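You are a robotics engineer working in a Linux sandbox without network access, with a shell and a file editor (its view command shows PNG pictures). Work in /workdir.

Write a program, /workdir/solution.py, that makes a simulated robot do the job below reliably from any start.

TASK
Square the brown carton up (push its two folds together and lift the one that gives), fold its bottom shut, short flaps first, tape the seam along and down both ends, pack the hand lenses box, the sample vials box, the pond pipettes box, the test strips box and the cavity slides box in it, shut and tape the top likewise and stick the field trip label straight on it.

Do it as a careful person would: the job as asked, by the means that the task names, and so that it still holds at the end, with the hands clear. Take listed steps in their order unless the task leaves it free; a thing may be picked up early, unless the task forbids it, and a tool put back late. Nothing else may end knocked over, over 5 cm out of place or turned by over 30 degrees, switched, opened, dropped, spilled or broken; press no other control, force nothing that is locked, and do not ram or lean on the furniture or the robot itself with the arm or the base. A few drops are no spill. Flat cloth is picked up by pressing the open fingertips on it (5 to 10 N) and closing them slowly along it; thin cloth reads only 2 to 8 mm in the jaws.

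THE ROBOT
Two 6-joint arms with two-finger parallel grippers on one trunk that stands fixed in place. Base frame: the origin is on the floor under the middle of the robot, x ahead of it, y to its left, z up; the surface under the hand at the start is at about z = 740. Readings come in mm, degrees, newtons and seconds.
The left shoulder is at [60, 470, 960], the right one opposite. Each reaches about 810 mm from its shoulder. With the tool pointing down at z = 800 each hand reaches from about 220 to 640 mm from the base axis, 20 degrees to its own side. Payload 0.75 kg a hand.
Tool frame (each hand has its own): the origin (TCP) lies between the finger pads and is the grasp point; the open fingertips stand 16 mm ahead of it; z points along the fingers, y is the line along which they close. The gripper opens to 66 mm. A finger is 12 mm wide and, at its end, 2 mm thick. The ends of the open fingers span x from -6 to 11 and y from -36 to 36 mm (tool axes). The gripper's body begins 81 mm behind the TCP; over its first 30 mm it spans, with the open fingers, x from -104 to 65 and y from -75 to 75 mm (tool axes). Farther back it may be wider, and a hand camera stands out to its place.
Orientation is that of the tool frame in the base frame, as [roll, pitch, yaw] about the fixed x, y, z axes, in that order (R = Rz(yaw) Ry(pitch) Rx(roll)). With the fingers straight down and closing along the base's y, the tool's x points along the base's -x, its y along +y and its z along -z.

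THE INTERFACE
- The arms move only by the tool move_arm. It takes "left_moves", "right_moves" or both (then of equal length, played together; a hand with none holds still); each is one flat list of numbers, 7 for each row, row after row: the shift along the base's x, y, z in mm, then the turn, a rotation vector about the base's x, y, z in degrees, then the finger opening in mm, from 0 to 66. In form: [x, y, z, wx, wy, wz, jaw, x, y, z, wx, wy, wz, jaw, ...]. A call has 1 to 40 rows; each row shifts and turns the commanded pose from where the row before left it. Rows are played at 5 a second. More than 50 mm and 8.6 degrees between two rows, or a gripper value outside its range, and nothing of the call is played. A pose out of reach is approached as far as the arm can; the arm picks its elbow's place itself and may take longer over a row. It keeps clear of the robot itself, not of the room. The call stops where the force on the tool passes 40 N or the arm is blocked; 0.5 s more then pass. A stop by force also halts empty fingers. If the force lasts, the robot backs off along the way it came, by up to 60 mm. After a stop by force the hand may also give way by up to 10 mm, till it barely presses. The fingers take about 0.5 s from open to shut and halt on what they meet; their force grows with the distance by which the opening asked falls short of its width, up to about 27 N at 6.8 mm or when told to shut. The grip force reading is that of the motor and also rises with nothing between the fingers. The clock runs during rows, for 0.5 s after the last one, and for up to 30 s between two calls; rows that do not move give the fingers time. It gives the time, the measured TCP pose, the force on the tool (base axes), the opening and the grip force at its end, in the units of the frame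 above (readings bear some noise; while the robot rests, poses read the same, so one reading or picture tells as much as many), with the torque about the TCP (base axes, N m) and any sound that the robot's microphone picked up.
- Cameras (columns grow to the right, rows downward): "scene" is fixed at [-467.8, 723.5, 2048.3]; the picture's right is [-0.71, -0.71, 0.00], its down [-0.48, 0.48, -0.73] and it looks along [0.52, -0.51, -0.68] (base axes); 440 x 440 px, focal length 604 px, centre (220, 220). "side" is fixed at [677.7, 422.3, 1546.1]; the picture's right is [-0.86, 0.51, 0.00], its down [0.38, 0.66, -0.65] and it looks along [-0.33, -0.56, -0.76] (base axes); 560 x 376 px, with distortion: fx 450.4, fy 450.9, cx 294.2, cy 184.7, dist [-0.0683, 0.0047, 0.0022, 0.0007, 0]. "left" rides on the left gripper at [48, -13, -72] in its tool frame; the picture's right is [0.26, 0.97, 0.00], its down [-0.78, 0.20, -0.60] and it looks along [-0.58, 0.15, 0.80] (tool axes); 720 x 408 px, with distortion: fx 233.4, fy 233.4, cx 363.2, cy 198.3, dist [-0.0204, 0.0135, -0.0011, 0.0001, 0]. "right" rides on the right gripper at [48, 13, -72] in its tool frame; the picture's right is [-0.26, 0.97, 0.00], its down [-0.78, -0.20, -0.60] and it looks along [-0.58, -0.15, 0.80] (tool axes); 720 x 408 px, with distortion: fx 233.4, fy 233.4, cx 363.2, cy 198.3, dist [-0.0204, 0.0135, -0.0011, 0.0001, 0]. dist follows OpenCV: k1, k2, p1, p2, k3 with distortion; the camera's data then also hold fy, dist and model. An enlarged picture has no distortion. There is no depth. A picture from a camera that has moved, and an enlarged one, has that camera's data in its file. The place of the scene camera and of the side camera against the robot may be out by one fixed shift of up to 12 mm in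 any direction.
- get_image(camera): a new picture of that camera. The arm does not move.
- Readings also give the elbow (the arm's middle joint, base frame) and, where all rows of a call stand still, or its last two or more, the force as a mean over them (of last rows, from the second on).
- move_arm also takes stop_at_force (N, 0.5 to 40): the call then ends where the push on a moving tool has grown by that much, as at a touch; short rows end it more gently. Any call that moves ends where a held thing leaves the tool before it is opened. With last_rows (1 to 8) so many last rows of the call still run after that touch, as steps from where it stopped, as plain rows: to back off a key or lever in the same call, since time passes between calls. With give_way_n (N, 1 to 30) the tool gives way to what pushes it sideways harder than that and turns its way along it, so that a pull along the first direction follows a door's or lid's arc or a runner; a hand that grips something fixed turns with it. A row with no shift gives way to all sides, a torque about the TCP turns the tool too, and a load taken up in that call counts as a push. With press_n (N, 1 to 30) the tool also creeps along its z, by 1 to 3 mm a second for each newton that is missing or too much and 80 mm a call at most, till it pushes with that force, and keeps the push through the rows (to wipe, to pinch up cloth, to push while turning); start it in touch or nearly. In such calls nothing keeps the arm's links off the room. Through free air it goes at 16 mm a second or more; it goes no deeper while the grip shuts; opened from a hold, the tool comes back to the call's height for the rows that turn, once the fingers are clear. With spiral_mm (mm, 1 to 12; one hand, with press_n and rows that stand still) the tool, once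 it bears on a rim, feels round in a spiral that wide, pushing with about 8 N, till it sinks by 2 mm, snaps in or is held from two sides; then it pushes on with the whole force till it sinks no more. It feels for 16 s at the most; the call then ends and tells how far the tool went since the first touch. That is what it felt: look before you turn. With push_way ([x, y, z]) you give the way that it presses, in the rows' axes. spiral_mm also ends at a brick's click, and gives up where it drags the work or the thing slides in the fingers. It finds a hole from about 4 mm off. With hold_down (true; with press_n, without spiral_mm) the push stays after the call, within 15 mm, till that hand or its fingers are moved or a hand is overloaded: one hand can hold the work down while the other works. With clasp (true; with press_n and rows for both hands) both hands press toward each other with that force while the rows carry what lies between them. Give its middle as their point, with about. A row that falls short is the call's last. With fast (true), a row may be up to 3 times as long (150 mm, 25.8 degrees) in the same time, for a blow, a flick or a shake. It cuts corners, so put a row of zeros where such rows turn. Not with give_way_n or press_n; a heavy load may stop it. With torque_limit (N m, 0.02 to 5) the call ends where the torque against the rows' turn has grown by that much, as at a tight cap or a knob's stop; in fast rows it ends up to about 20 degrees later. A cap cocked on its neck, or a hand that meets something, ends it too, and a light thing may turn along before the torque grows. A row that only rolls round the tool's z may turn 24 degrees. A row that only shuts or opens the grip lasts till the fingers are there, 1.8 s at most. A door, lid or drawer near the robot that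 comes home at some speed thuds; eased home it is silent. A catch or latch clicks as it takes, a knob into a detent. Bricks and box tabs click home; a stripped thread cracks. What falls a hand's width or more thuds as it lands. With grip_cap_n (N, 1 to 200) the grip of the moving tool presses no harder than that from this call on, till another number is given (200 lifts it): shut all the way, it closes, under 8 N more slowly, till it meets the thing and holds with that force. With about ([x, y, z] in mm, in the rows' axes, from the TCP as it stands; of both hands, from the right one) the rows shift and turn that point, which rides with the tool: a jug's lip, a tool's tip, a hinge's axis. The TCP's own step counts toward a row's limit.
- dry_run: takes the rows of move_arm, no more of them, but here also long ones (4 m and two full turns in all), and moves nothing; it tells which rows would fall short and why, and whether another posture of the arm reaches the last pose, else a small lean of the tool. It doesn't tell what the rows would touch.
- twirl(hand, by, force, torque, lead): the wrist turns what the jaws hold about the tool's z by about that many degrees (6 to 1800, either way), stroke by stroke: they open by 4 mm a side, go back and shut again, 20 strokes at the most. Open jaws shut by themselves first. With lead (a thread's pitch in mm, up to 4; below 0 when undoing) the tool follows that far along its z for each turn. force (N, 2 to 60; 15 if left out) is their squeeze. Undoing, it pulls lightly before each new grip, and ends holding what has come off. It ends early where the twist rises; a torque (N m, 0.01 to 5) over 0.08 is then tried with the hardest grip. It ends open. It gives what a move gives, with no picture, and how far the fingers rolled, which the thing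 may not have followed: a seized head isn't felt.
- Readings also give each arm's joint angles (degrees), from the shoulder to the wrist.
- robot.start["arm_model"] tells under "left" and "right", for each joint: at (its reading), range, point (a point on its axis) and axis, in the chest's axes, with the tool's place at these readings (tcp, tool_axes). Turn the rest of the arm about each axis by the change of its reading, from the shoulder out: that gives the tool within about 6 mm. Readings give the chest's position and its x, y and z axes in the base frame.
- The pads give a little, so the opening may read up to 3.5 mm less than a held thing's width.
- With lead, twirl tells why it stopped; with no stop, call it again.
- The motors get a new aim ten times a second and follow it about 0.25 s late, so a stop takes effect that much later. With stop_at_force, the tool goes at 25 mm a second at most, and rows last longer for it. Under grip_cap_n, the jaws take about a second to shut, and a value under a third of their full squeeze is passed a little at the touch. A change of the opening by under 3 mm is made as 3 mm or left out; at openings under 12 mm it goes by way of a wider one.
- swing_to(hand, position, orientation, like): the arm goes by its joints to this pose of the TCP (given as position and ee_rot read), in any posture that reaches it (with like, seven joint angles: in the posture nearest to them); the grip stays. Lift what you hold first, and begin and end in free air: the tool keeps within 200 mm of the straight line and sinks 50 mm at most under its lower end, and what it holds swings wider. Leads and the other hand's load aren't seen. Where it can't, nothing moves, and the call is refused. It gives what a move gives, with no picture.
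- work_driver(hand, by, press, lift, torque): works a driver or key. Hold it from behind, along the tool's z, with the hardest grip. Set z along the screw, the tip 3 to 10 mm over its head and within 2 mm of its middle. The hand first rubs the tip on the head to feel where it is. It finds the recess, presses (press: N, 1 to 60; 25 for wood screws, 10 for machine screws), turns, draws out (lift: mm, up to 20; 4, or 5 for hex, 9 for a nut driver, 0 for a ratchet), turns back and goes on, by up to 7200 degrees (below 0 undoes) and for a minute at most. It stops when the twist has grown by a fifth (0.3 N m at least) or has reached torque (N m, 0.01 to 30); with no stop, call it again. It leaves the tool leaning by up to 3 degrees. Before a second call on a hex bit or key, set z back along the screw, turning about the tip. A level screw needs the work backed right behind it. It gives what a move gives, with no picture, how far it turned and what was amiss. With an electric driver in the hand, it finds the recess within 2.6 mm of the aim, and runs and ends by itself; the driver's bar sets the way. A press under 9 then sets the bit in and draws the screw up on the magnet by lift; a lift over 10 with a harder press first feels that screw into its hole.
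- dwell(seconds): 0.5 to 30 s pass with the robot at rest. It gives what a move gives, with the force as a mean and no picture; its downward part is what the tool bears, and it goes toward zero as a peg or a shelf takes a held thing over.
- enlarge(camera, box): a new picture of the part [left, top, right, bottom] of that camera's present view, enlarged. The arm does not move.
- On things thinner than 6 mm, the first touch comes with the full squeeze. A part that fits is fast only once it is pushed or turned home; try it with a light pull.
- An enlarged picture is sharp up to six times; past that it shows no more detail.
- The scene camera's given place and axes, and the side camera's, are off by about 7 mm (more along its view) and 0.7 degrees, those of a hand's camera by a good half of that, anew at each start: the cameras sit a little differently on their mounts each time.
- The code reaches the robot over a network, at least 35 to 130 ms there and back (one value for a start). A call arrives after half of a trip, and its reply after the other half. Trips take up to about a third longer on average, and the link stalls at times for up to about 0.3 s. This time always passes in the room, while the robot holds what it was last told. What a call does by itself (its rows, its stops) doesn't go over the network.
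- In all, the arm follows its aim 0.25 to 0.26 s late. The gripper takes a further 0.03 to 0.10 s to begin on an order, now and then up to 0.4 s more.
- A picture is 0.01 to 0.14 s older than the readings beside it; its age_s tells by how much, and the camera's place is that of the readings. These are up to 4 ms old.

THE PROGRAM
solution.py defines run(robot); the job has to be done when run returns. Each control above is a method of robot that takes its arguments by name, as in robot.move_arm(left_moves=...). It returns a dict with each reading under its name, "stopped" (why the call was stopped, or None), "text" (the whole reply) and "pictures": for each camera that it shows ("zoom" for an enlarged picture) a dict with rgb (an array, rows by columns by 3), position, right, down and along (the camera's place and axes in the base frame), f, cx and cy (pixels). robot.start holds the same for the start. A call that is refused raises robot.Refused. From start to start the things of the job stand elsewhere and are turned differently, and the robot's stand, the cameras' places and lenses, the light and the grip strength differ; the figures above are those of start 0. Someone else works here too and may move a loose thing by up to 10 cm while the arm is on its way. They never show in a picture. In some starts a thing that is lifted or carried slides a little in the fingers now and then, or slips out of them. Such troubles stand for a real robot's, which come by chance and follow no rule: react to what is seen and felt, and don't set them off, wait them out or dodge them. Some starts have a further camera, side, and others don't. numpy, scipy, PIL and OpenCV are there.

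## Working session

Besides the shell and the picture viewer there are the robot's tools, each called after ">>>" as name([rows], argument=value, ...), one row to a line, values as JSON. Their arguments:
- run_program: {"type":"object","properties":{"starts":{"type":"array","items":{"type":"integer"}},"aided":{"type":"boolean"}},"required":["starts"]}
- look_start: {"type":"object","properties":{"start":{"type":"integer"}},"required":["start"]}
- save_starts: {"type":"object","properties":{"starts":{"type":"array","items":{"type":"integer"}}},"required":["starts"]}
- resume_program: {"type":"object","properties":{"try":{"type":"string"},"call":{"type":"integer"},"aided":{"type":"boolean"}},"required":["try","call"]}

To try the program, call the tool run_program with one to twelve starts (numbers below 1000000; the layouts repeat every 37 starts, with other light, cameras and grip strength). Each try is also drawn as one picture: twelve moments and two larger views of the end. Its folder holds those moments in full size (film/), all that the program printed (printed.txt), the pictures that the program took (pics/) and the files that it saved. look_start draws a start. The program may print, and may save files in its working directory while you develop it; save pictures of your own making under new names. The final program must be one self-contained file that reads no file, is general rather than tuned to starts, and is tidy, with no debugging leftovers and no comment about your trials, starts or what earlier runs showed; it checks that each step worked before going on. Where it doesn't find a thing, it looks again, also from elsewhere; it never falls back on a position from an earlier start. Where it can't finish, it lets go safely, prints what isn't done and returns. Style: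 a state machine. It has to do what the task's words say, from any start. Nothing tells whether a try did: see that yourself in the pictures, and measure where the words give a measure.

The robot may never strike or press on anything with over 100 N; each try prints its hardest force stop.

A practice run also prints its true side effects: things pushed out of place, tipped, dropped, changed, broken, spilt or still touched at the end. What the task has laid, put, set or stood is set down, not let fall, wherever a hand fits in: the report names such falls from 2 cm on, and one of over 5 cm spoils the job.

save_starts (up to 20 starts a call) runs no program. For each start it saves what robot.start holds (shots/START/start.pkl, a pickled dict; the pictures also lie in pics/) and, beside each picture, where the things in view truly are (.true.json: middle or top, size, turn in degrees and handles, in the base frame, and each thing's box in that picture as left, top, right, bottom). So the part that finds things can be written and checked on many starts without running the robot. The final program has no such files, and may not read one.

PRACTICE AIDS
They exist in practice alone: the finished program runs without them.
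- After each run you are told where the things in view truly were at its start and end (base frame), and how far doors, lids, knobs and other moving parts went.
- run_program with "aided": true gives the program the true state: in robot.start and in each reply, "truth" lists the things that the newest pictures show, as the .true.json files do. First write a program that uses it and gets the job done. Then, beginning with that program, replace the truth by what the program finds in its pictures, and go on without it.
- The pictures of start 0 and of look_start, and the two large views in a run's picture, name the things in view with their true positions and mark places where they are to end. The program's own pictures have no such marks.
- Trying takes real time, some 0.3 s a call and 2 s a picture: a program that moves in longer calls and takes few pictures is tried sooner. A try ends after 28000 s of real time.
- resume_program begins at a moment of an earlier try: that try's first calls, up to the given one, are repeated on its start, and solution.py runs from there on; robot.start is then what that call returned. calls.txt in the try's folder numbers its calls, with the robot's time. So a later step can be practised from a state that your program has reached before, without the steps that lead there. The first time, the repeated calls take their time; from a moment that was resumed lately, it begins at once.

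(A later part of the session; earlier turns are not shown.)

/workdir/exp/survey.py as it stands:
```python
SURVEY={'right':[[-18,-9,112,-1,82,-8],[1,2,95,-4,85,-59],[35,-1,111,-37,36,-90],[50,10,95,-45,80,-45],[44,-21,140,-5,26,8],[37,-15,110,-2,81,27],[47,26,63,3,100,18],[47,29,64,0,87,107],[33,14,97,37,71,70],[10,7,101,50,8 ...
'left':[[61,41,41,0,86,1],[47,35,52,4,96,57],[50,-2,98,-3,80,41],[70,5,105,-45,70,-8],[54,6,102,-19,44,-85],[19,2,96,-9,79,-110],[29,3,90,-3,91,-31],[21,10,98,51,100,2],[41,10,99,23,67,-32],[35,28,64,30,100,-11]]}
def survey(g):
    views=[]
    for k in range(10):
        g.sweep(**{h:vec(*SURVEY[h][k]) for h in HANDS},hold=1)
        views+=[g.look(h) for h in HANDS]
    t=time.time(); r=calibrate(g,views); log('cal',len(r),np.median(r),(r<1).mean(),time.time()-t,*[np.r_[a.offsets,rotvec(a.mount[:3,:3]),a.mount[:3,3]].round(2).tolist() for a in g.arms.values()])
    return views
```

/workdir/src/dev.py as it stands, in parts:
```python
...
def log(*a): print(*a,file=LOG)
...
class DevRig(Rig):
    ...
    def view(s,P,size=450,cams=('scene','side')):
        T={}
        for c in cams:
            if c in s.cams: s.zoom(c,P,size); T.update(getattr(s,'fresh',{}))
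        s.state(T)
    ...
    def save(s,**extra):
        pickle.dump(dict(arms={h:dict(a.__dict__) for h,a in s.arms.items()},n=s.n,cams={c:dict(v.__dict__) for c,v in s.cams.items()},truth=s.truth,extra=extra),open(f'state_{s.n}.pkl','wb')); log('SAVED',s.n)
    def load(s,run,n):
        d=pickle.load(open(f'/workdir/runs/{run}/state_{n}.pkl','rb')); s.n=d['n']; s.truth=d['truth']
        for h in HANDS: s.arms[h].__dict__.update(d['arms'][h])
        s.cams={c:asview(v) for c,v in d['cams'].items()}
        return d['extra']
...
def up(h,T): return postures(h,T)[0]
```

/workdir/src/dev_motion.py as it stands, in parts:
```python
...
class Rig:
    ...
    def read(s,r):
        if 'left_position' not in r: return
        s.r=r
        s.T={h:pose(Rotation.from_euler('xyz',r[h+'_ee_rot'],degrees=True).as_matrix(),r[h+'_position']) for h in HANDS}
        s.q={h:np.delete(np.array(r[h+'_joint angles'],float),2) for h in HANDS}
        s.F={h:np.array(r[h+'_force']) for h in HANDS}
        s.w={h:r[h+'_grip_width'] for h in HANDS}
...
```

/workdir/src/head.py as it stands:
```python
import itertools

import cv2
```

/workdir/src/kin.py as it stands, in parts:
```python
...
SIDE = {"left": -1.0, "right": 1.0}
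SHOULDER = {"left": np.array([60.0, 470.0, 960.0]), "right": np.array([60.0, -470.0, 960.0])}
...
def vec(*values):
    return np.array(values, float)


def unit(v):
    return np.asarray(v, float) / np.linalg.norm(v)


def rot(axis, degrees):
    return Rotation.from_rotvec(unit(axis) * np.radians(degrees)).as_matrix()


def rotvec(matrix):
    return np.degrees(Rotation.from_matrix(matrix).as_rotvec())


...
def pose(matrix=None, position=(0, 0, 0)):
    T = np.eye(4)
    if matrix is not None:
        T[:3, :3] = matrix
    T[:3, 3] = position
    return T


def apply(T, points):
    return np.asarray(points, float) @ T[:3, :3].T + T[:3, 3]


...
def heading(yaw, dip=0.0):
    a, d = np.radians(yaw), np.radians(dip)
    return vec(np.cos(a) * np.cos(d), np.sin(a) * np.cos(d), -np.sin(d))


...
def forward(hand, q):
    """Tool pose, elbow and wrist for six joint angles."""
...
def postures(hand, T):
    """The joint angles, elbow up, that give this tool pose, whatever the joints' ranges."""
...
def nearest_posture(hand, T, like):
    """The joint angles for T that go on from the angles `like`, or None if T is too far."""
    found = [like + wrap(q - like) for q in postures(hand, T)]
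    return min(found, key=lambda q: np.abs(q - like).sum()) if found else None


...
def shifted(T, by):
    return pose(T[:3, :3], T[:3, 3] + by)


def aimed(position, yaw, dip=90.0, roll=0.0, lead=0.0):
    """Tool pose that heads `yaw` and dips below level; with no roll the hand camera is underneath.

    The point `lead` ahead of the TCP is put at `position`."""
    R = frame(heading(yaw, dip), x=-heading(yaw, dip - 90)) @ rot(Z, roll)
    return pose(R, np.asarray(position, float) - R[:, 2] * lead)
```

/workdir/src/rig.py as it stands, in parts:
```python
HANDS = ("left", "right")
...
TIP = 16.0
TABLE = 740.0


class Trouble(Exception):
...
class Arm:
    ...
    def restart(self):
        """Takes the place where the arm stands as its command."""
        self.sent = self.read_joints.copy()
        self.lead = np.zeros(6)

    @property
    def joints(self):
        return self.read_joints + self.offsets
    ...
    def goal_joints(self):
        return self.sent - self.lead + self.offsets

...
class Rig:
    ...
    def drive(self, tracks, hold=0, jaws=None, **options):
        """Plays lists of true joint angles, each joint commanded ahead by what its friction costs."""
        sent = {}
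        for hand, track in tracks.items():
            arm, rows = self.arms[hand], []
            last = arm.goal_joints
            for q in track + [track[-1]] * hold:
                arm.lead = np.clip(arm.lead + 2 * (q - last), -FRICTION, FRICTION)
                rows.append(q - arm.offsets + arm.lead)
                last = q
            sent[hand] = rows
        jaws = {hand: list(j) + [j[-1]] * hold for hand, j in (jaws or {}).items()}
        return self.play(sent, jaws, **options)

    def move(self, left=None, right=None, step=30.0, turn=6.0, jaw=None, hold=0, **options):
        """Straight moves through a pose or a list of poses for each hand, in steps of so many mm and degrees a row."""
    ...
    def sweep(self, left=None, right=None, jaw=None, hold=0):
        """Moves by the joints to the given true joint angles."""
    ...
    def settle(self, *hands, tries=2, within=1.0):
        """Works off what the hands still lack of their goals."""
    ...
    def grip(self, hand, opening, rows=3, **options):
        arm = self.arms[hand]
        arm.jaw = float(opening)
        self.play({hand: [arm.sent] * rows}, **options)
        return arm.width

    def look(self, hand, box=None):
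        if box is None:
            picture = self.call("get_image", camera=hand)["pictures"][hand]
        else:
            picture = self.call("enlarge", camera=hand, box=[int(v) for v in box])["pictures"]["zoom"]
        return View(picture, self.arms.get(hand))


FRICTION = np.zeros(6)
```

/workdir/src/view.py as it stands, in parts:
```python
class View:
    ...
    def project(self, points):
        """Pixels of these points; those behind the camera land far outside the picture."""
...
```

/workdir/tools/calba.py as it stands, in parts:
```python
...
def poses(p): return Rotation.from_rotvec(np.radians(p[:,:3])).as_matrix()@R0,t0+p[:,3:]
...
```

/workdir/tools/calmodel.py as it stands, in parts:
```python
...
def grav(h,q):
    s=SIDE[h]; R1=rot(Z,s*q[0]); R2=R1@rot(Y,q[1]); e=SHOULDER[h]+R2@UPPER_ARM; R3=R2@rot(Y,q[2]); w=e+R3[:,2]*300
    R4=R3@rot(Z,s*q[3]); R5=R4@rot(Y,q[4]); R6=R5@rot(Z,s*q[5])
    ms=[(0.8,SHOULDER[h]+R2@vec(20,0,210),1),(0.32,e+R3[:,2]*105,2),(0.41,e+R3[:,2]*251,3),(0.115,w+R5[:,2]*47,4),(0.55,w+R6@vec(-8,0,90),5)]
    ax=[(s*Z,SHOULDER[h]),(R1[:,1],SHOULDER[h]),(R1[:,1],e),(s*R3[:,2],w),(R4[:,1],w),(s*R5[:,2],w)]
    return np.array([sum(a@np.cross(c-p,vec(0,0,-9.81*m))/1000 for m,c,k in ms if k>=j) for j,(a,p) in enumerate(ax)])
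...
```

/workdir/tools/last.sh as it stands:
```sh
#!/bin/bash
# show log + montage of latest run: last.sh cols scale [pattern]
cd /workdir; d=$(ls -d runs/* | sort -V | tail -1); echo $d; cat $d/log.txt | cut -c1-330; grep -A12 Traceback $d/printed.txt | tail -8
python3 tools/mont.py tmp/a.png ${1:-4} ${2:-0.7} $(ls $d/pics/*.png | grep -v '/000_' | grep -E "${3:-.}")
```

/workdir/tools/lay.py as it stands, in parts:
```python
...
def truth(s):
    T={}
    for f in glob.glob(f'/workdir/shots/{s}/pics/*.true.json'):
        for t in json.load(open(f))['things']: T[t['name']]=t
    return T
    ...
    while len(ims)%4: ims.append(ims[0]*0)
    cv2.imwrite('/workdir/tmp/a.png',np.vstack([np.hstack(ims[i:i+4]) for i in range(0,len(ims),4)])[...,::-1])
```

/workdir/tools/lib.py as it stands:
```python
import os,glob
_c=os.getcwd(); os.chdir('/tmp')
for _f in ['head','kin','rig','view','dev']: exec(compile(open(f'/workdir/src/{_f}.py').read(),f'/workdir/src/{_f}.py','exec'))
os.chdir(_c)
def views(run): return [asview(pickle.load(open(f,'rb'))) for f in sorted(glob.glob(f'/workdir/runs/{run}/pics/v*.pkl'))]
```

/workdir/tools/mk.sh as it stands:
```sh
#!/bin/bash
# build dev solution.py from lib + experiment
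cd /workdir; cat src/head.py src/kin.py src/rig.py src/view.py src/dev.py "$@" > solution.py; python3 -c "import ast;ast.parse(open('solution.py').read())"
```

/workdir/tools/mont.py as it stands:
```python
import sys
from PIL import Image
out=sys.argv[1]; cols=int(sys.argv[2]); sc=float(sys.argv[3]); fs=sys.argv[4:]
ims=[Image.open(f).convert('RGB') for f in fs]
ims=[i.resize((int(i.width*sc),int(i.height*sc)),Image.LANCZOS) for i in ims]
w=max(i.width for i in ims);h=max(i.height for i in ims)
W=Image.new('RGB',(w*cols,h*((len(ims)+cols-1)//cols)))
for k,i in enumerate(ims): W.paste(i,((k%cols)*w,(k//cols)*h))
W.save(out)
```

```bash
cd /workdir; python3 - <<'E'
exec(open('/workdir/tools/lib.py').read()); exec(open('/workdir/exp/survey.py').read())
st=pickle.load(open('shots/8/start.pkl','rb'))
off={'left':vec(-1.16,-.31,-.1,2.5,1.29,-2.02),'right':vec(.77,-.21,0,-2.06,-.39,.32)}
for h in HANDS:
    q0=np.delete(st[h+'_joint angles'],2);R0=forward(h,q0)[0];T0=forward(h,q0+off[h])[0]
    for k in (0,2,4,5,7,9):
        q=vec(*SURVEY[h][k]);R=forward(h,q)[0]
        T=pose(R[:3,:3]@R0[:3,:3].T@T0[:3,:3],T0[:3,3]+R[:3,3]-R0[:3,3])
        qr=nearest_posture(h,T,q)-off[h];B=forward(h,qr)[0]
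        print(h,k,qr-q,B[:3,3]-R[:3,3],rotvec(R[:3,:3].T@B[:3,:3]))
E
```

```text
left 0 [ 0.9  2.3 -4.5 -1.9  3.9  0.6] [-2.6 -1.1  0.3] [-1.8  1.7  0.3]
left 2 [-0.2  0.5 -0.8 -0.3  1.1 -0.9] [1.9 1.5 1.2] [-0.7  0.3  0.7]
left 4 [ 2.4 -0.3  0.6 -6.8  0.1  5. ] [-3.3 -3.4  4.2] [-1.   3.5  2. ]
left 5 [ 2.1 -0.6  1.  -5.2 -1.4  2.3] [3.2 2.7 2.8] [0.2 5.2 0.9]
left 7 [ 0.7  1.2 -0.7 -2.1  1.6  0.6] [-3.7  2.9 -7.1] [-2.4  2.3 -1. ]
left 9 [ 1.   1.5 -2.1 -2.4  2.3  1.2] [-1.5  1.  -4.8] [-2.2  2.7 -0.6]
right 0 [-0.  -0.8  0.6  1.1 -1.1 -0.2] [1.5 3.3 0.6] [-0.9 -1.4 -0. ]
right 2 [-2.2 -0.1 -0.3  6.6 -1.1 -6. ] [ 1.6 -4.1 -2.6] [ 0.4 -2.7  1.1]
right 4 [ 0.2 -0.3  0.8 -3.  -1.2  4.3] [ 1.8 -2.4 -0.7] [ 1.  -0.9  1.4]
right 5 [ 0.4 -0.2  0.1  0.  -0.2  0.4] [-1.1  1.6  0.2] [-0.2 -0.2  0. ]
right 7 [-0.4  1.9 -3.1  0.8  3.6 -0.7] [ 0.5 -0.8 -0.1] [ 2.5  0.1 -0.3]
right 9 [-0.3  1.2 -2.4  0.2  2.1  0.6] [4.3 0.1 5.8] [ 1.1  0.5 -0.1]
```

```bash
cd /workdir; cat > /tmp/f.py <<'E'
exec(open('/workdir/tools/lib.py').read()); exec(open('/workdir/exp/survey.py').read())
import re
from scipy.optimize import least_squares
sys.path.insert(0,'/workdir/tools'); from calmodel import grav
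st=pickle.load(open('shots/8/start.pkl','rb'))
rows=[[float(x) for x in re.findall(r'-?\d+\.\d*',l)] for l in open('runs/010_start8/log.txt') if 'mid' in l]
ks=[None,0,2,4,5,7,9,0]
def f(p,show=False):
    out=[]
    for i,h in enumerate(HANDS):
        q0=np.delete(st[h+'_joint angles'],2);R0=forward(h,q0)[0]
        sag=lambda q:grav(h,q)*np.r_[0,p[:4],0]
        C0=forward(h,q0-sag(q0)-p[4+6*i:10+6*i])[0]
        if show: print(Rotation.from_matrix(C0[:3,:3]).as_euler('xyz',degrees=True),C0[:3,3],R0[:3,3])
        for k,r in zip(ks,rows):
            q=q0 if k is None else vec(*SURVEY[h][k]);R=forward(h,q)[0]
            T=pose(R[:3,:3]@R0[:3,:3].T@C0[:3,:3],C0[:3,3]+R[:3,3]-R0[:3,3])
            qc=nearest_posture(h,T,q); out.append(qc+sag(qc)-q-r[12*i:12*i+6])
    if show: print(np.array(out).std(0))
    return np.r_[np.ravel(out),p[4:]*.5]
r=least_squares(f,np.zeros(16));np.set_printoptions(precision=3);print(r.x);f(r.x,True)
# start sag over all starts
A=[];b=[]
for s in range(37):
    t=pickle.load(open(f'shots/{s}/start.pkl','rb'))
    for h in HANDS:
        q=np.delete(t[h+'_joint angles'],2);g=grav(h,q);A.append([g[1],g[2],1]);b.append(q[1]+q[2]+q[4]-180)
A=np.array(A);b=np.array(b);x=np.linalg.lstsq(A,b)[0];print(x,(A@x-b).std(),b.mean(),b.std())
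E
python3 /tmp/f.py
```

```text
[ 0.156  0.155  0.709  0.218 -0.134 -0.207  0.016  0.027 -0.169  0.031 -0.025 -0.237 -0.047 -0.009  0.083 -0.049]
[-179.959    0.084  179.641] [ 275.093   86.552 1065.131] [ 275.967   86.72  1056.901]
[ 179.807    0.279 -179.823] [ 415.562 -208.615  986.847] [ 414.032 -209.938  979.175]
[0.13  0.12  0.16  0.071 0.143 0.103]
[ 0.052 -1.009  3.957] 0.1177006855561137 0.9378378378378379 0.13121336317771223
```

```bash
cd /workdir; cat >> src/kin.py <<'E'


def sag(hand, q):
    """How far each joint hangs below its command under the arm's own weight (degrees)."""
    T, elbow, wrist = forward(hand, q)
    s, top = SIDE[hand], SHOULDER[hand]
    across, forearm = rot(Z, s * q[0])[:, 1], unit(wrist - elbow)
    masses = [(0.8, top + 0.7 * (elbow - top)), (0.73, elbow + 187 * forearm), (0.67, wrist + 82 * T[:3, 2])]

    def torque(axis, point, first):
        return sum(axis @ np.cross(at - point, -0.00981 * mass * Z) for mass, at in masses[first:])

    pitch = rot(forearm, s * q[3]) @ across
    return vec(0, 0.13 * torque(across, top, 0), 0.14 * torque(across, elbow, 1),
               0.7 * torque(s * forearm, wrist, 2), 0.2 * torque(pitch, wrist, 2), 0)
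E
python3 - <<'E'
s=open('src/rig.py').read()
s=s.replace('''        self.sent = self.read_joints.copy()
        self.lead = np.zeros(6)
''','''        self.lead = np.zeros(6)
        self.aim = self.read_joints.copy()
        self.sent = self.aim - sag(self.hand, self.aim)
''')
s=s.replace("return self.sent - self.lead + self.offsets","return self.aim + self.offsets")
s=s.replace('''                rows.append(q - arm.offsets + arm.lead)
                last = q
''','''                arm.aim, last = q - arm.offsets, q
                rows.append(arm.aim - sag(hand, q) + arm.lead)
''')
s=s.replace("\n\nFRICTION = np.zeros(6)\n","")
s=s.replace("TABLE = 740.0\n","TABLE = 740.0\nFRICTION = vec(0.14, 0.75, 0.35, 0.22, 0.2, 0.17)\n")
open('src/rig.py','w').write(s)
E
cat > exp/e6.py <<'E'
def run(robot):
    g=DevRig(robot); g.quiet=True
    survey(g); g.quiet=False
    g.sweep(left=up('left',aimed((300,380,1000),0)),right=up('right',aimed((400,-520,950),10)))
    g.save()
    G=pose(rot(Z,10),(439,-519,740))
    for p,yaw,dip,roll in [((-60,-10,110),0,105,0),((40,0,120),0,105,0),((120,0,110),0,110,0),((-90,-30,90),90,110,0),((120,-40,85),90,95,0),((120,30,85),-90,95,0)]:
        T=G@aimed(p,yaw,dip,roll); g.move(right=shifted(g.right.goal,(0,0,30)));g.sweep(right=up('right',shifted(T,(0,0,30)))); g.move(right=T,hold=1); g.settle('right'); g.look('right'); g.look('right',[220,20,500,250])
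E
tools/mk.sh exp/survey.py exp/e6.py
```

```text
(no output)
```

>>> run_program(starts=[8], aided=true)

```text
start 8: the program ran to its end; ended at 82 s after 71 calls; force stops 0; side effects: none; picture: runs/011_start8/film.png
truly, at the start (base frame, mm): brown carton middle [390.0, -133.0, 743.0], turned -90.0 degrees; hand lenses box middle [283.0, 62.0, 756.0], turned -134.0 degrees; brown carton inside top [350.0, -133.0, 815.0], turned -90.0 degrees; sample vials box middle [438.0, 75.0, 757.0], turned 179.0 degrees; pond pipettes box middle [421.0, 240.0, 754.0], turned -88.0 degrees; test strips box middle [286.0, 250.0, 753.0], turned -109.0 degrees; cavity slides box middle [590.0, 115.0, 751.0], turned 120.0 degrees; field trip label middle [598.0, -108.0, 815.0], turned -90.0 degrees; brown carton back wall middle [390.0, -273.0, 752.0], turned to 178.0 degrees (shut 90.0, open 0.0); brown carton back top flap middle [471.0, -273.0, 752.0], turned to 0.0 degrees (shut 90.0, open 0.0); brown carton front top flap middle [471.0, -133.0, 743.0], turned to 0.0 degrees (shut 90.0, open 0.0); brown carton left wall middle [390.0, -98.0, 750.0], turned to 2.0 degrees (shut 90.0, open 0.0); brown carton back bottom flap middle [309.0, -273.0, 752.0], turned to 0.0 degrees (shut 90.0, open 0.0); brown carton left top flap middle [467.0, -98.0, 750.0], turned to 0.0 degrees (shut 90.0, open 0.0); brown carton front bottom flap middle [309.0, -133.0, 743.0], turned to 0.0 degrees (shut 90.0, open 0.0); brown carton left bottom flap middle [313.0, -98.0, 750.0], turned to 0.0 degrees (shut 90.0, open 0.0)
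truly, at the end (base frame, mm): brown carton middle [390.0, -133.0, 743.0], turned -90.0 degrees; hand lenses box middle [283.0, 62.0, 756.0], turned -134.0 degrees; brown carton inside top [350.0, -133.0, 815.0], turned -90.0 degrees; sample vials box middle [438.0, 75.0, 757.0], turned 179.0 degrees; pond pipettes box middle [421.0, 240.0, 754.0], turned -88.0 degrees; test strips box middle [286.0, 250.0, 753.0], turned -109.0 degrees; cavity slides box middle [590.0, 115.0, 751.0], turned 120.0 degrees; field trip label middle [598.0, -108.0, 815.0], turned -90.0 degrees; red tape gun middle [439.0, -519.0, 769.0], turned 10.0 degrees; brown carton back top flap middle [471.0, -273.0, 752.0], turned to 0.0 degrees (shut 90.0, open 0.0); carton leaflet middle [789.0, -398.0, 873.0], turned -90.0 degrees; brown carton back wall middle [390.0, -273.0, 752.0], turned to 178.0 degrees (shut 90.0, open 0.0); brown carton back bottom flap middle [309.0, -273.0, 752.0], turned to 0.0 degrees (shut 90.0, open 0.0); brown carton front top flap middle [471.0, -133.0, 743.0], turned to 0.0 degrees (shut 90.0, open 0.0); label feeder middle [631.0, -108.0, 777.0], turned -90.0 degrees; brown carton left top flap middle [467.0, -98.0, 750.0], turned to 0.0 degrees (shut 90.0, open 0.0)
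truly, parts that move: brown carton back wall turns from 90 (shut) to 0 (open) degrees: 178 at the start, 178 to 178 on the way, 178 at the end; brown carton back top flap turns from 90 (shut) to 0 (open) degrees: 0 at the start, 0 to 0 on the way, 0 at the end; brown carton front top flap turns from 90 (shut) to 0 (open) degrees: 0 at the start, 0 to 0 on the way, 0 at the end; brown carton left wall turns from 90 (shut) to 0 (open) degrees: 2 at the start, 2 to 2 on the way, 2 at the end; brown carton back bottom flap turns from 90 (shut) to 0 (open) degrees: 0 at the start, 0 to 0 on the way, 0 at the end; brown carton left top flap turns from 90 (shut) to 0 (open) degrees: 0 at the start, 0 to 0 on the way, 0 at the end; brown carton front bottom flap turns from 90 (shut) to 0 (open) degrees: 0 at the start, 0 to 0 on the way, 0 at the end; brown carton left bottom flap turns from 90 (shut) to 0 (open) degrees: 0 at the start, 0 to 0 on the way, 0 at the end
```

```bash
cd /workdir; d=$(ls -d runs/* | sort -V | tail -1); cat $d/log.txt; cat > tools/orth.py <<'E'
exec(open('/workdir/tools/lib.py').read())
def orth(v,T,x0,x1,y0,y1,s):
    xs,ys=np.meshgrid(np.arange(x0,x1,s),np.arange(y1,y0,-s))
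    px=v.project(apply(T,np.stack([xs,ys,0*xs],-1))).astype('f')
    im=cv2.remap(v.rgb,px[...,0],px[...,1],cv2.INTER_CUBIC)
    return im
def grid(im,x0,x1,y0,y1,s,d=20):
    for x in range(int(np.ceil(x0/d)*d),int(x1),d):
        for y in range(int(np.ceil(y0/d)*d),int(y1),d):
            cv2.circle(im,(int(round((x-x0)/s)),int(round((y1-y)/s))),2 if x%100==0 and y%100==0 else 1,(0,0,255),-1)
        cv2.putText(im,str(x),(int((x-x0)/s)-10,10),0,.33,(0,0,255))
    for y in range(int(np.ceil(y0/d)*d),int(y1),d): cv2.putText(im,str(y),(0,int((y1-y)/s)+4),0,.33,(0,0,255))
    return im
def save(im,f='/workdir/tmp/a.png'): cv2.imwrite(f,np.ascontiguousarray(im[...,::-1]))
def tile(ims,cols):
    h=max(i.shape[0] for i in ims);w=max(i.shape[1] for i in ims)
    W=np.zeros((h*(-(-len(ims)//cols)),w*cols,3),'u1')
    for k,i in enumerate(ims): W[k//cols*h:k//cols*h+i.shape[0],k%cols*w:k%cols*w+i.shape[1]]=i
    return W
E
python3 - <<'E'
exec(open('/workdir/tools/orth.py').read())
V=views('011_start8')[20:]
G=pose(rot(Z,10),(439,-519,740))
a=(-170,170,-75,75,.5)
save(tile([grid(orth(V[k],G@pose(None,(0,0,z)),*a),*a) for k,z in ((0,44),(6,44),(2,55),(4,56),(8,56),(10,56))],2))
E
```

```text
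cal 2287 0.18314955050061646 0.9418452120682116 7.997799873352051 [-1.06, -0.13, -0.36, 2.49, 1.39, -2.03, 0.21, 0.05, 0.07, -1.42, -0.68, -2.08] [0.78, -0.11, -0.09, -2.04, -0.31, 0.44, 0.32, 0.19, 0.1, 4.27, -0.29, 4.41]
31 t46 l p[ 299.1  380.2 1001.2] e[-0.9  0.2  1.2] F[ 6. -2.  2.] w66.1 r p[ 399.4 -519.1  949.7] e[-0.6  0.9 -0.3] F[ 9. -2. -1.] w66.1 
SAVED 31
32 t47 r p[ 398.8 -520.7  978.5] e[-1.2 -0.7 -1.5] F[ 1. -0. -5.] w66.1 
33 t48 r p[ 381.  -539.6  879.6] e[-0.6 -0.3 -0.4] F[2. 0. 3.] w66.1 
34 t49 r p[ 380.7 -539.9  848.9] e[-1.  -0.7 -1.1] F[2. 0. 4.] w66.1 
35 t50 r p[ 380.5 -539.9  848.6] e[-1.2 -0.7 -1.4] F[-1. -0.  2.] w66.1 
36 t51 r p[ 380.9 -539.   848.4] e[-0.7  0.2 -1.6] F[-1.  0.  1.] w66.1 
39 t52 r p[ 380.7 -539.4  879.5] e[-1.  -0.1 -0.5] F[ 1. -0. -5.] w66.1 
40 t53 r p[ 478.5 -510.5  889.1] e[ 0.1  1.6 -0.9] F[-10.   0.  -0.] w66.1 
41 t54 r p[ 480.3 -510.2  859.1] e[ 1.9  1.8 -0.9] F[ 1. -0.  4.] w66.1 
42 t55 r p[ 477.5 -510.3  856.3] e[-0.9  1.8 -3.7] F[ 5. -1.  1.] w66.1 
43 t56 r p[ 476.5 -512.3  854.8] e[-1.9 -0.2 -5.2] F[ 5.  0. -1.] w66.1 
46 t56 r p[ 478.2 -512.5  888.2] e[-0.2 -0.4 -1.8] F[ 1.  0. -5.] w66.1 
47 t58 r p[ 556.6 -498.2  878.2] e[-0.6  0.  -1.8] F[-15.   0.  -0.] w66.1 
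48 t59 r p[ 555.3 -498.3  848.7] e[-1.9 -0.1 -1.3] F[2. 0. 4.] w66.1 
49 t60 r p[ 556.  -498.3  846.6] e[-1.2 -0.1 -3.4] F[-15.   0.  -0.] w66.1 
50 t61 r p[ 557.5 -498.1  849.7] e[ 0.3  0.  -0.3] F[-16.   0.   1.] w66.1 
53 t62 r p[ 556.5 -498.2  875. ] e[-0.7  0.  -5. ] F[ 3. -0. -5.] w66.1 
54 t66 r p[ 355.8 -564.2  861.1] e[ 0.2 -0.   1.1] F[ 7. -1. -2.] w66.1 
55 t67 r p[ 355.3 -563.8  828.3] e[-0.3  0.4 -1.7] F[0. 0. 3.] w66.1 
56 t67 r p[ 355.  -564.   828.1] e[-0.6  0.2 -1.9] F[1. 1. 2.] w66.1 
57 t68 r p[ 355.  -564.5  828. ] e[-0.6 -0.3 -2. ] F[ 5. -0. -2.] w66.1 
60 t69 r p[ 355.5 -563.3  859.7] e[-0.   0.9 -0.3] F[-0. -0. -5.] w66.1 
61 t71 r p[ 563.8 -538.   852.5] e[-0.4 -0.5 -2.5] F[-10.   1.   1.] w66.1 
62 t72 r p[ 564.2 -537.8  824.4] e[ 0.1 -0.2 -0.6] F[1. 0. 4.] w66.1 
65 t73 r p[ 563.3 -537.4  850.6] e[-0.9  0.2 -4.4] F[ 3.  0. -6.] w66.1 
66 t79 r p[ 550.7 -467.2  851.7] e[-1.3  1.4 -3.3] F[14. -1. -2.] w66.1 
67 t80 r p[ 551.4 -467.3  821.9] e[-0.5  1.3 -3.1] F[1. 0. 4.] w66.1 
68 t81 r p[ 549.9 -467.6  821.4] e[-2.   1.  -3.6] F[-4. -0.  2.] w66.1 
69 t82 r p[ 550.  -467.6  821.4] e[-1.9  1.  -3.6] F[-2. -0. -0.] w66.1 
```

View /workdir/tmp/a.png

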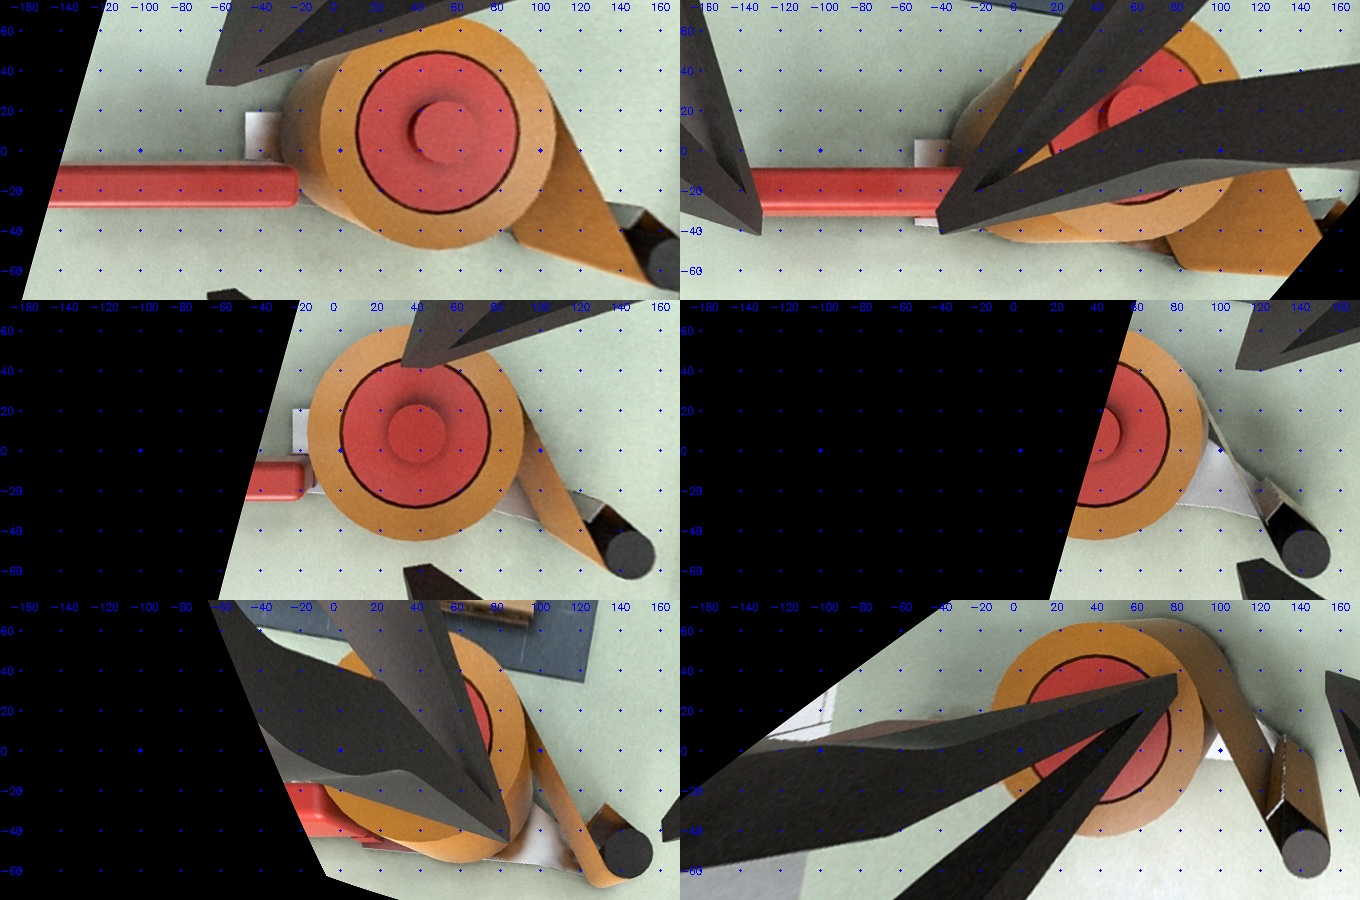

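```bash
cd /workdir
cat > exp/e7.py <<'E'
def run(robot):
    g=DevRig(robot); g.load('011_start8',31)
    G=pose(rot(Z,10),(439,-519,740))
    H=aimed((-40,-18,26),0)   # tool in gun frame
    g.move(right=shifted(G@H,(0,0,70)),jaw={'right':40}); g.move(right=G@H,step=15)
    g.grip('right',0); g.look('right'); g.view(G[:3,3],400,('scene',))
    g.move(right=shifted(G@H,(0,0,40)),step=8,hold=3); g.look('right'); g.view(G[:3,3],400,('scene',))
    g.move(right=shifted(G@H,(0,60,200)),step=20,hold=3); g.look('right'); g.view(g.right.pose[:3,3],400,('scene',))
    g.save()
    def gun(roller,travel,a):
        t=heading(travel); R=np.column_stack([-t*np.cos(np.radians(a))-Z*np.sin(np.radians(a)),-t*np.sin(np.radians(a))+Z*np.cos(np.radians(a)),np.cross(Z,t)])
        return pose(R,np.array(roller)-R@vec(142,-51,29))@H
    T=gun((470,-200,830),150,60); log(postures('right',T),g.right.goal_joints)
    g.sweep(right=nearest_posture('right',T,g.right.goal_joints),hold=3); g.look('right'); g.view(T[:3,3]-(0,0,60),450)
    g.save()
E
tools/mk.sh exp/e7.py
```

```text
(no output)
```

>>> resume_program(try="011_start8", call=31, aided=true)

```text
start 8: the program ran to its end; ended at 62 s after 15 calls; force stops 0; side effects: pond gun is still touched; pond gun does not stay where it was left; picture: runs/012_start8/film.png
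truly, at the start (base frame, mm): brown carton middle [390.0, -133.0, 743.0], turned -90.0 degrees; hand lenses box middle [283.0, 62.0, 756.0], turned -134.0 degrees; brown carton inside top [350.0, -133.0, 815.0], turned -90.0 degrees; sample vials box middle [438.0, 75.0, 757.0], turned 179.0 degrees; pond pipettes box middle [421.0, 240.0, 754.0], turned -88.0 degrees; test strips box middle [286.0, 250.0, 753.0], turned -109.0 degrees; cavity slides box middle [590.0, 115.0, 751.0], turned 120.0 degrees; field trip label middle [598.0, -108.0, 815.0], turned -90.0 degrees; brown carton back wall middle [390.0, -273.0, 752.0], turned to 178.0 degrees (shut 90.0, open 0.0); brown carton back top flap middle [471.0, -273.0, 752.0], turned to 0.0 degrees (shut 90.0, open 0.0); brown carton front top flap middle [471.0, -133.0, 743.0], turned to 0.0 degrees (shut 90.0, open 0.0); brown carton left wall middle [390.0, -98.0, 750.0], turned to 2.0 degrees (shut 90.0, open 0.0); brown carton back bottom flap middle [309.0, -273.0, 752.0], turned to 0.0 degrees (shut 90.0, open 0.0); brown carton left top flap middle [467.0, -98.0, 750.0], turned to 0.0 degrees (shut 90.0, open 0.0); brown carton front bottom flap middle [309.0, -133.0, 743.0], turned to 0.0 degrees (shut 90.0, open 0.0); brown carton left bottom flap middle [313.0, -98.0, 750.0], turned to 0.0 degrees (shut 90.0, open 0.0)
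truly, at the end (base frame, mm): brown carton middle [390.0, -133.0, 743.0], turned -90.0 degrees; hand lenses box middle [283.0, 62.0, 756.0], turned -134.0 degrees; brown carton inside top [350.0, -133.0, 815.0], turned -90.0 degrees; sample vials box middle [438.0, 75.0, 757.0], turned 179.0 degrees; pond pipettes box middle [421.0, 240.0, 754.0], turned -88.0 degrees; test strips box middle [286.0, 250.0, 753.0], turned -109.0 degrees; cavity slides box middle [590.0, 115.0, 751.0], turned 120.0 degrees; field trip label middle [598.0, -108.0, 815.0], turned -90.0 degrees; red tape gun middle [461.0, -162.0, 961.0], turned 27.0 degrees; brown carton left wall middle [390.0, -98.0, 750.0], turned to 2.0 degrees (shut 90.0, open 0.0); brown carton front top flap middle [471.0, -133.0, 743.0], turned to 0.0 degrees (shut 90.0, open 0.0); brown carton left top flap middle [467.0, -98.0, 750.0], turned to 0.0 degrees (shut 90.0, open 0.0); brown carton back wall middle [390.0, -273.0, 752.0], turned to 178.0 degrees (shut 90.0, open 0.0); brown carton back top flap middle [471.0, -273.0, 752.0], turned to 0.0 degrees (shut 90.0, open 0.0); brown carton left bottom flap middle [313.0, -98.0, 750.0], turned to 0.0 degrees (shut 90.0, open 0.0); brown carton front bottom flap middle [309.0, -133.0, 743.0], turned to 0.0 degrees (shut 90.0, open 0.0)
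truly, parts that move: brown carton back wall turns from 90 (shut) to 0 (open) degrees: 178 at the start, 178 to 178 on the way, 178 at the end; brown carton back top flap turns from 90 (shut) to 0 (open) degrees: 0 at the start, 0 to 0 on the way, 0 at the end; brown carton front top flap turns from 90 (shut) to 0 (open) degrees: 0 at the start, 0 to 0 on the way, 0 at the end; brown carton left wall turns from 90 (shut) to 0 (open) degrees: 2 at the start, 2 to 2 on the way, 2 at the end; brown carton back bottom flap turns from 90 (shut) to 0 (open) degrees: 0 at the start, 0 to 0 on the way, 0 at the end; brown carton left top flap turns from 90 (shut) to 0 (open) degrees: 0 at the start, 0 to 0 on the way, 0 at the end; brown carton front bottom flap turns from 90 (shut) to 0 (open) degrees: 0 at the start, 0 to 0 on the way, 0 at the end; brown carton left bottom flap turns from 90 (shut) to 0 (open) degrees: 0 at the start, 0 to 0 on the way, 0 at the end
```

```bash
cd /workdir; tools/last.sh 4 0.6
```

```text
runs/012_start8
32 t48 r p[ 401.3 -546.3  835.2] e[-1.4 -2.7 -0.8] F[ 1. -1.  3.] w40.0 
33 t49 r p[ 399.9 -545.7  764.3] e[-2.8 -2.  -1.7] F[-0. -1.  3.] w40.0 
34 t51 r p[ 400.2 -545.8  764. ] e[-2.6 -2.1 -2. ] F[ 2. -1.  6.] w21.6 
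   TRUTH {'brown carton': ([390.0, -133.0, 743.0], -90.0, 0), 'red tape gun': ([439.0, -520.0, 769.0], 11.0, 0)} Bb=0 Bt=0 Bw=178 Rb=-0 Rt=-0 Rw=2
37 t53 r p[ 399.2 -544.9  801.9] e[-3.5 -1.2 -4.1] F[  2.  -1. -11.] w21.6 
   TRUTH {'brown carton': ([390.0, -133.0, 743.0], -90.0, 0), 'red tape gun': ([440.0, -519.0, 797.0], 10.0, 11)} Bb=0 Bt=0 Bw=178 Ft=0 Rb=-0 Rw=2
40 t56 r p[ 399.7 -485.9  961.5] e[-3.1 -2.2 -4.5] F[  3.   0. -10.] w21.6 
   TRUTH {'brown carton': ([390.0, -133.0, 743.0], -90.0, 0), 'red tape gun': ([438.0, -461.0, 932.0], 10.0, 38)} Bb=0 Bt=0 Bw=178 Rb=-0 Rt=-0 Rw=2
SAVED 42
[array([ 26.9,   9.9, 133.6, 141. ,  60.1,  -8. ]), array([ 26.9,   9.9, 133.6, -39. , -60.1, 172. ])] [ -2.3  -0.2 108.6   0.   71.6 -12.3]
43 t62 r p[ 417.  -167.3  994.2] e[-0.4 -1.1 -9.9] F[-0. -1.  0.] w21.6 
   TRUTH {'brown carton': ([390.0, -133.0, 743.0], -90.0, 0), 'red tape gun': ([461.0, -162.0, 961.0], 27.0, 120)} Bt=0 Bw=178 Fb=0 Ft=0 Lb=0 Lt=0 Lw=2
SAVED 46
```

View /workdir/tmp/a.png

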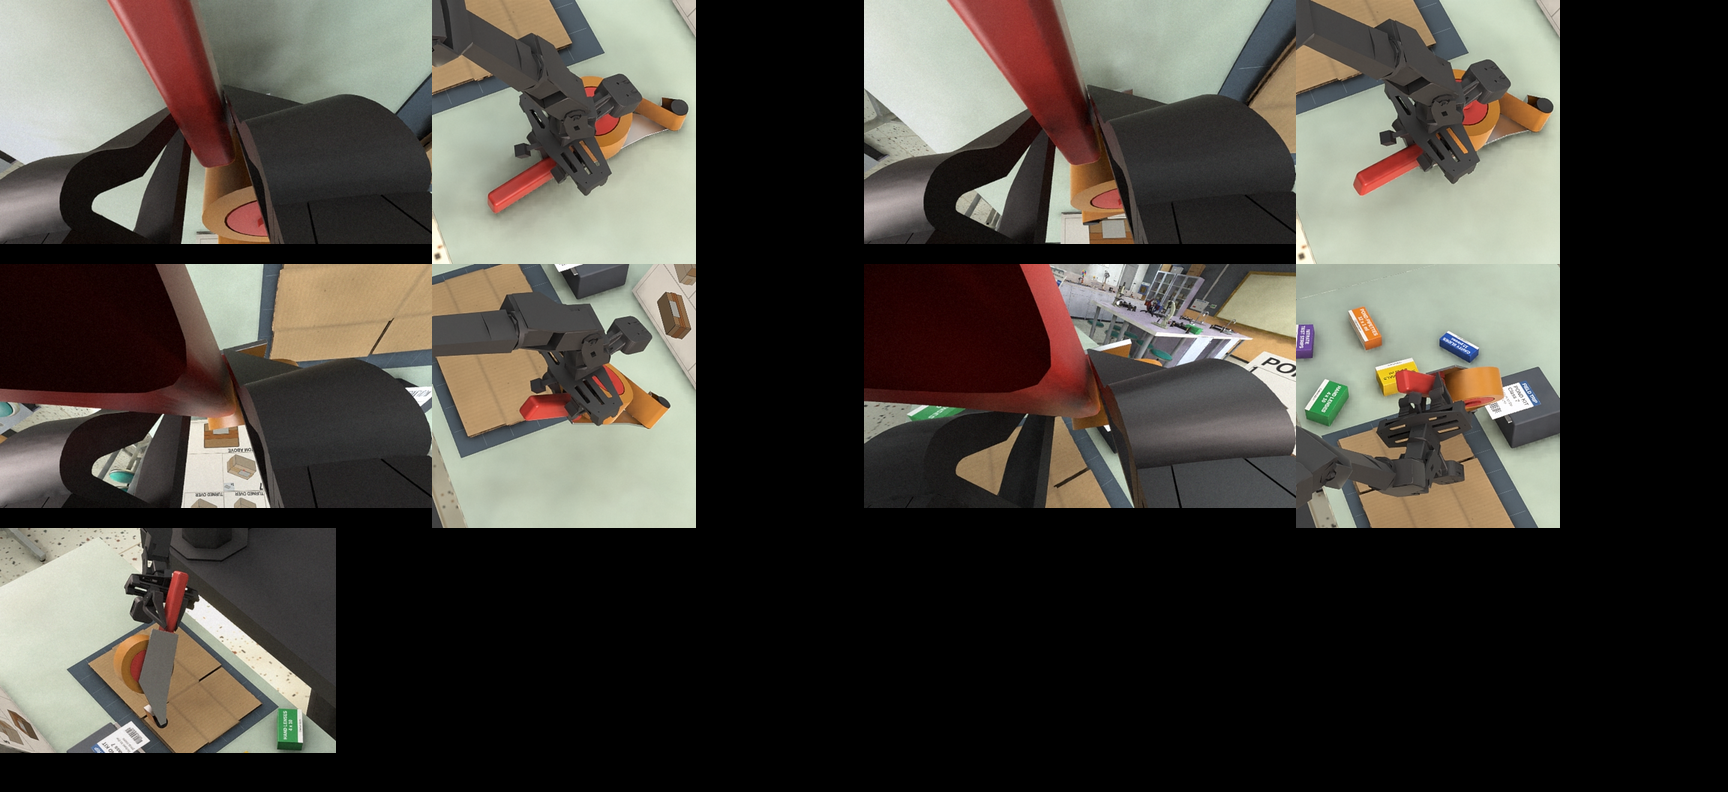

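```bash
cd /workdir
cat > exp/e8.py <<'E'
def run(robot):
    g=DevRig(robot); g.load('011_start8',31)
    G=pose(rot(Z,10),(439,-519,740))
    H=aimed((-115,-18,29),0)   # tool in gun frame
    g.move(right=shifted(G@H,(0,0,70)),jaw={'right':45}); g.move(right=G@H,step=15)
    g.grip('right',0)
    piv=vec(154,-18,0); d=H[:3,3]-piv
    def at(a): return G@pose(H[:3,:3],piv+rot(Y,a)@d)
    g.move(right=[at(a) for a in range(10,61,10)],step=15,hold=1); g.look('right'); g.view(g.right.pose[:3,3]-(0,0,100),450,('scene',))
    g.move(right=shifted(g.right.goal,(0,0,100)),step=10,hold=5); g.look('right'); g.view(g.right.pose[:3,3]-(0,0,100),450,('scene',))
    g.sweep(right=up('right',aimed((380,-300,1100),90)),hold=5); g.look('right'); g.view(g.right.pose[:3,3]-(0,0,120),450)
    g.save()
    for a in (20,40,60):
        g.move(right=pose(rot(X,a)@aimed((0,0,0),0)[:3,:3],(380,-300,1100)),hold=3); g.view(g.right.pose[:3,3]-(0,-50,100),450,('scene',))
        log(g.right.pose[:3,2],g.truth['red tape gun'])
E
tools/mk.sh exp/e8.py
```

```text
(no output)
```

>>> resume_program(try="011_start8", call=31, aided=true)

```text
start 8: the program ran to its end; ended at 73 s after 19 calls; force stops 0; side effects: pond gun is still touched; picture: runs/013_start8/film.png
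truly, at the start (base frame, mm): brown carton middle [390.0, -133.0, 743.0], turned -90.0 degrees; hand lenses box middle [283.0, 62.0, 756.0], turned -134.0 degrees; brown carton inside top [350.0, -133.0, 815.0], turned -90.0 degrees; sample vials box middle [438.0, 75.0, 757.0], turned 179.0 degrees; pond pipettes box middle [421.0, 240.0, 754.0], turned -88.0 degrees; test strips box middle [286.0, 250.0, 753.0], turned -109.0 degrees; cavity slides box middle [590.0, 115.0, 751.0], turned 120.0 degrees; field trip label middle [598.0, -108.0, 815.0], turned -90.0 degrees; brown carton back wall middle [390.0, -273.0, 752.0], turned to 178.0 degrees (shut 90.0, open 0.0); brown carton back top flap middle [471.0, -273.0, 752.0], turned to 0.0 degrees (shut 90.0, open 0.0); brown carton front top flap middle [471.0, -133.0, 743.0], turned to 0.0 degrees (shut 90.0, open 0.0); brown carton left wall middle [390.0, -98.0, 750.0], turned to 2.0 degrees (shut 90.0, open 0.0); brown carton back bottom flap middle [309.0, -273.0, 752.0], turned to 0.0 degrees (shut 90.0, open 0.0); brown carton left top flap middle [467.0, -98.0, 750.0], turned to 0.0 degrees (shut 90.0, open 0.0); brown carton front bottom flap middle [309.0, -133.0, 743.0], turned to 0.0 degrees (shut 90.0, open 0.0); brown carton left bottom flap middle [313.0, -98.0, 750.0], turned to 0.0 degrees (shut 90.0, open 0.0)
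truly, at the end (base frame, mm): brown carton middle [390.0, -133.0, 743.0], turned -90.0 degrees; hand lenses box middle [283.0, 62.0, 756.0], turned -134.0 degrees; brown carton inside top [350.0, -133.0, 815.0], turned -90.0 degrees; sample vials box middle [438.0, 75.0, 757.0], turned 179.0 degrees; pond pipettes box middle [421.0, 240.0, 754.0], turned -88.0 degrees; test strips box middle [286.0, 250.0, 753.0], turned -109.0 degrees; cavity slides box middle [590.0, 115.0, 751.0], turned 120.0 degrees; field trip label middle [598.0, -108.0, 815.0], turned -90.0 degrees; red tape gun middle [417.0, -183.0, 1035.0], turned 75.0 degrees; brown carton back wall middle [390.0, -273.0, 752.0], turned to 178.0 degrees (shut 90.0, open 0.0); brown carton back bottom flap middle [309.0, -273.0, 752.0], turned to 0.0 degrees (shut 90.0, open 0.0); brown carton back top flap middle [471.0, -273.0, 752.0], turned to 0.0 degrees (shut 90.0, open 0.0); brown carton right top flap middle [467.0, -308.0, 746.0], turned to -0.0 degrees (shut 90.0, open 0.0); brown carton front bottom flap middle [309.0, -133.0, 743.0], turned to 0.0 degrees (shut 90.0, open 0.0); brown carton front top flap middle [471.0, -133.0, 743.0], turned to 0.0 degrees (shut 90.0, open 0.0); brown carton left wall middle [390.0, -98.0, 750.0], turned to 2.0 degrees (shut 90.0, open 0.0)
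truly, parts that move: brown carton back wall turns from 90 (shut) to 0 (open) degrees: 178 at the start, 178 to 178 on the way, 178 at the end; brown carton back top flap turns from 90 (shut) to 0 (open) degrees: 0 at the start, 0 to 0 on the way, 0 at the end; brown carton front top flap turns from 90 (shut) to 0 (open) degrees: 0 at the start, 0 to 0 on the way, 0 at the end; brown carton left wall turns from 90 (shut) to 0 (open) degrees: 2 at the start, 2 to 2 on the way, 2 at the end; brown carton back bottom flap turns from 90 (shut) to 0 (open) degrees: 0 at the start, 0 to 0 on the way, 0 at the end; brown carton left top flap turns from 90 (shut) to 0 (open) degrees: 0 at the start, 0 to 0 on the way, 0 at the end; brown carton front bottom flap turns from 90 (shut) to 0 (open) degrees: 0 at the start, 0 to 0 on the way, 0 at the end; brown carton left bottom flap turns from 90 (shut) to 0 (open) degrees: 0 at the start, 0 to 0 on the way, 0 at the end
```

```bash
cd /workdir; tools/last.sh 4 0.6
```

```text
runs/013_start8
32 t48 r p[ 328.1 -558.1  838.5] e[-0.8 -1.4 -0.5] F[ 1. -1.  3.] w45.1 
33 t50 r p[ 325.7 -557.9  767.6] e[-3.2 -1.2 -1.4] F[ 0. -1.  3.] w45.1 
34 t51 r p[ 325.7 -557.8  766.8] e[-3.2 -1.1 -2.2] F[ 2. -0.  5.] w21.6 
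35 t56 r p[ 484.7 -529.4  982.5] e[-1.4 -0.4 -4.9] F[-11.   1.  -7.] w21.6 
   TRUTH {'brown carton': ([390.0, -133.0, 743.0], -90.0, 0), 'red tape gun': ([558.0, -499.0, 876.0], 9.0, 55)} Bb=0 Bt=0 Bw=178 Rb=-0 Rt=-0 Rw=2
38 t60 r p[ 486.5 -529.6 1081.2] e[ 0.4 -0.6 -6.2] F[-12.   1. -11.] w21.6 
   TRUTH {'brown carton': ([390.0, -133.0, 743.0], -90.0, 0), 'red tape gun': ([521.0, -506.0, 952.0], 9.0, 77)} Bt=0 Bw=178 Rb=-0 Rt=-0 Rw=2
41 t65 r p[ 382.5 -300.3 1095.9] e[ 2.5 -0.3 -4.1] F[10.  4.  0.] w21.6 
   TRUTH {'brown carton': ([390.0, -133.0, 743.0], -90.0, 0), 'red tape gun': ([363.0, -260.0, 967.0], 92.0, 76)} Bb=0 Bt=0 Bw=178 Fb=0 Ft=0 Lb=0 Lw=2 Rb=-0 Rt=-0 Rw=2
SAVED 44
45 t69 r p[ 380.9 -300.1 1094.7] e[ 0.9 -0.1 -5.3] F[11.  4. -0.] w21.6 
   TRUTH {'brown carton': ([390.0, -133.0, 743.0], -90.0, 0), 'red tape gun': ([417.0, -242.0, 977.0], 55.0, 78)} Bb=0 Bt=0 Bw=178 Fb=0 Ft=0 Lw=2 Rt=-0
[-0.   0.3 -0.9] {'name': 'red tape gun', 'centre': [417.0, -242.0, 977.0], 'size': [307.0, 125.0, 58.0], 'yaw': 55.0, 'tilt': 78, 'foot_top_z': [809.0, 1144.0], 'handles': [[397.0, -287.0, 1058.0]]}
47 t71 r p[ 381.3 -301.7 1094.1] e[ 1.3 -1.7 -5.9] F[10.  1. -0.] w21.6 
   TRUTH {'brown carton': ([390.0, -133.0, 743.0], -90.0, 0), 'red tape gun': ([418.0, -208.0, 1001.0], 70.0, 81)} Bb=0 Bt=0 Bw=178 Fb=0 Ft=0 Lw=2 Rt=-0
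[-0.   0.6 -0.8] {'name': 'red tape gun', 'centre': [418.0, -208.0, 1001.0], 'size': [307.0, 125.0, 58.0], 'yaw': 70.0, 'tilt': 81, 'foot_top_z': [840.0, 1163.0], 'handles': [[397.0, -278.0, 1063.0]]}
49 t73 r p[ 381.1 -301.3 1092.3] e[ 1.1 -1.3 -7.7] F[-1.  1. -2.] w21.6 
   TRUTH {'brown carton': ([390.0, -133.0, 743.0], -90.0, 0), 'red tape gun': ([417.0, -183.0, 1035.0], 75.0, 85)} Bb=0 Bt=0 Bw=178 Fb=0 Ft=0 Lw=2 Rt=-0
[-0.   0.9 -0.5] {'name': 'red tape gun', 'centre': [417.0, -183.0, 1035.0], 'size': [307.0, 125.0, 58.0], 'yaw': 75.0, 'tilt': 85, 'foot_top_z': [898.0, 1172.0], 'handles': [[397.0, -269.0, 1070.0]]}
```

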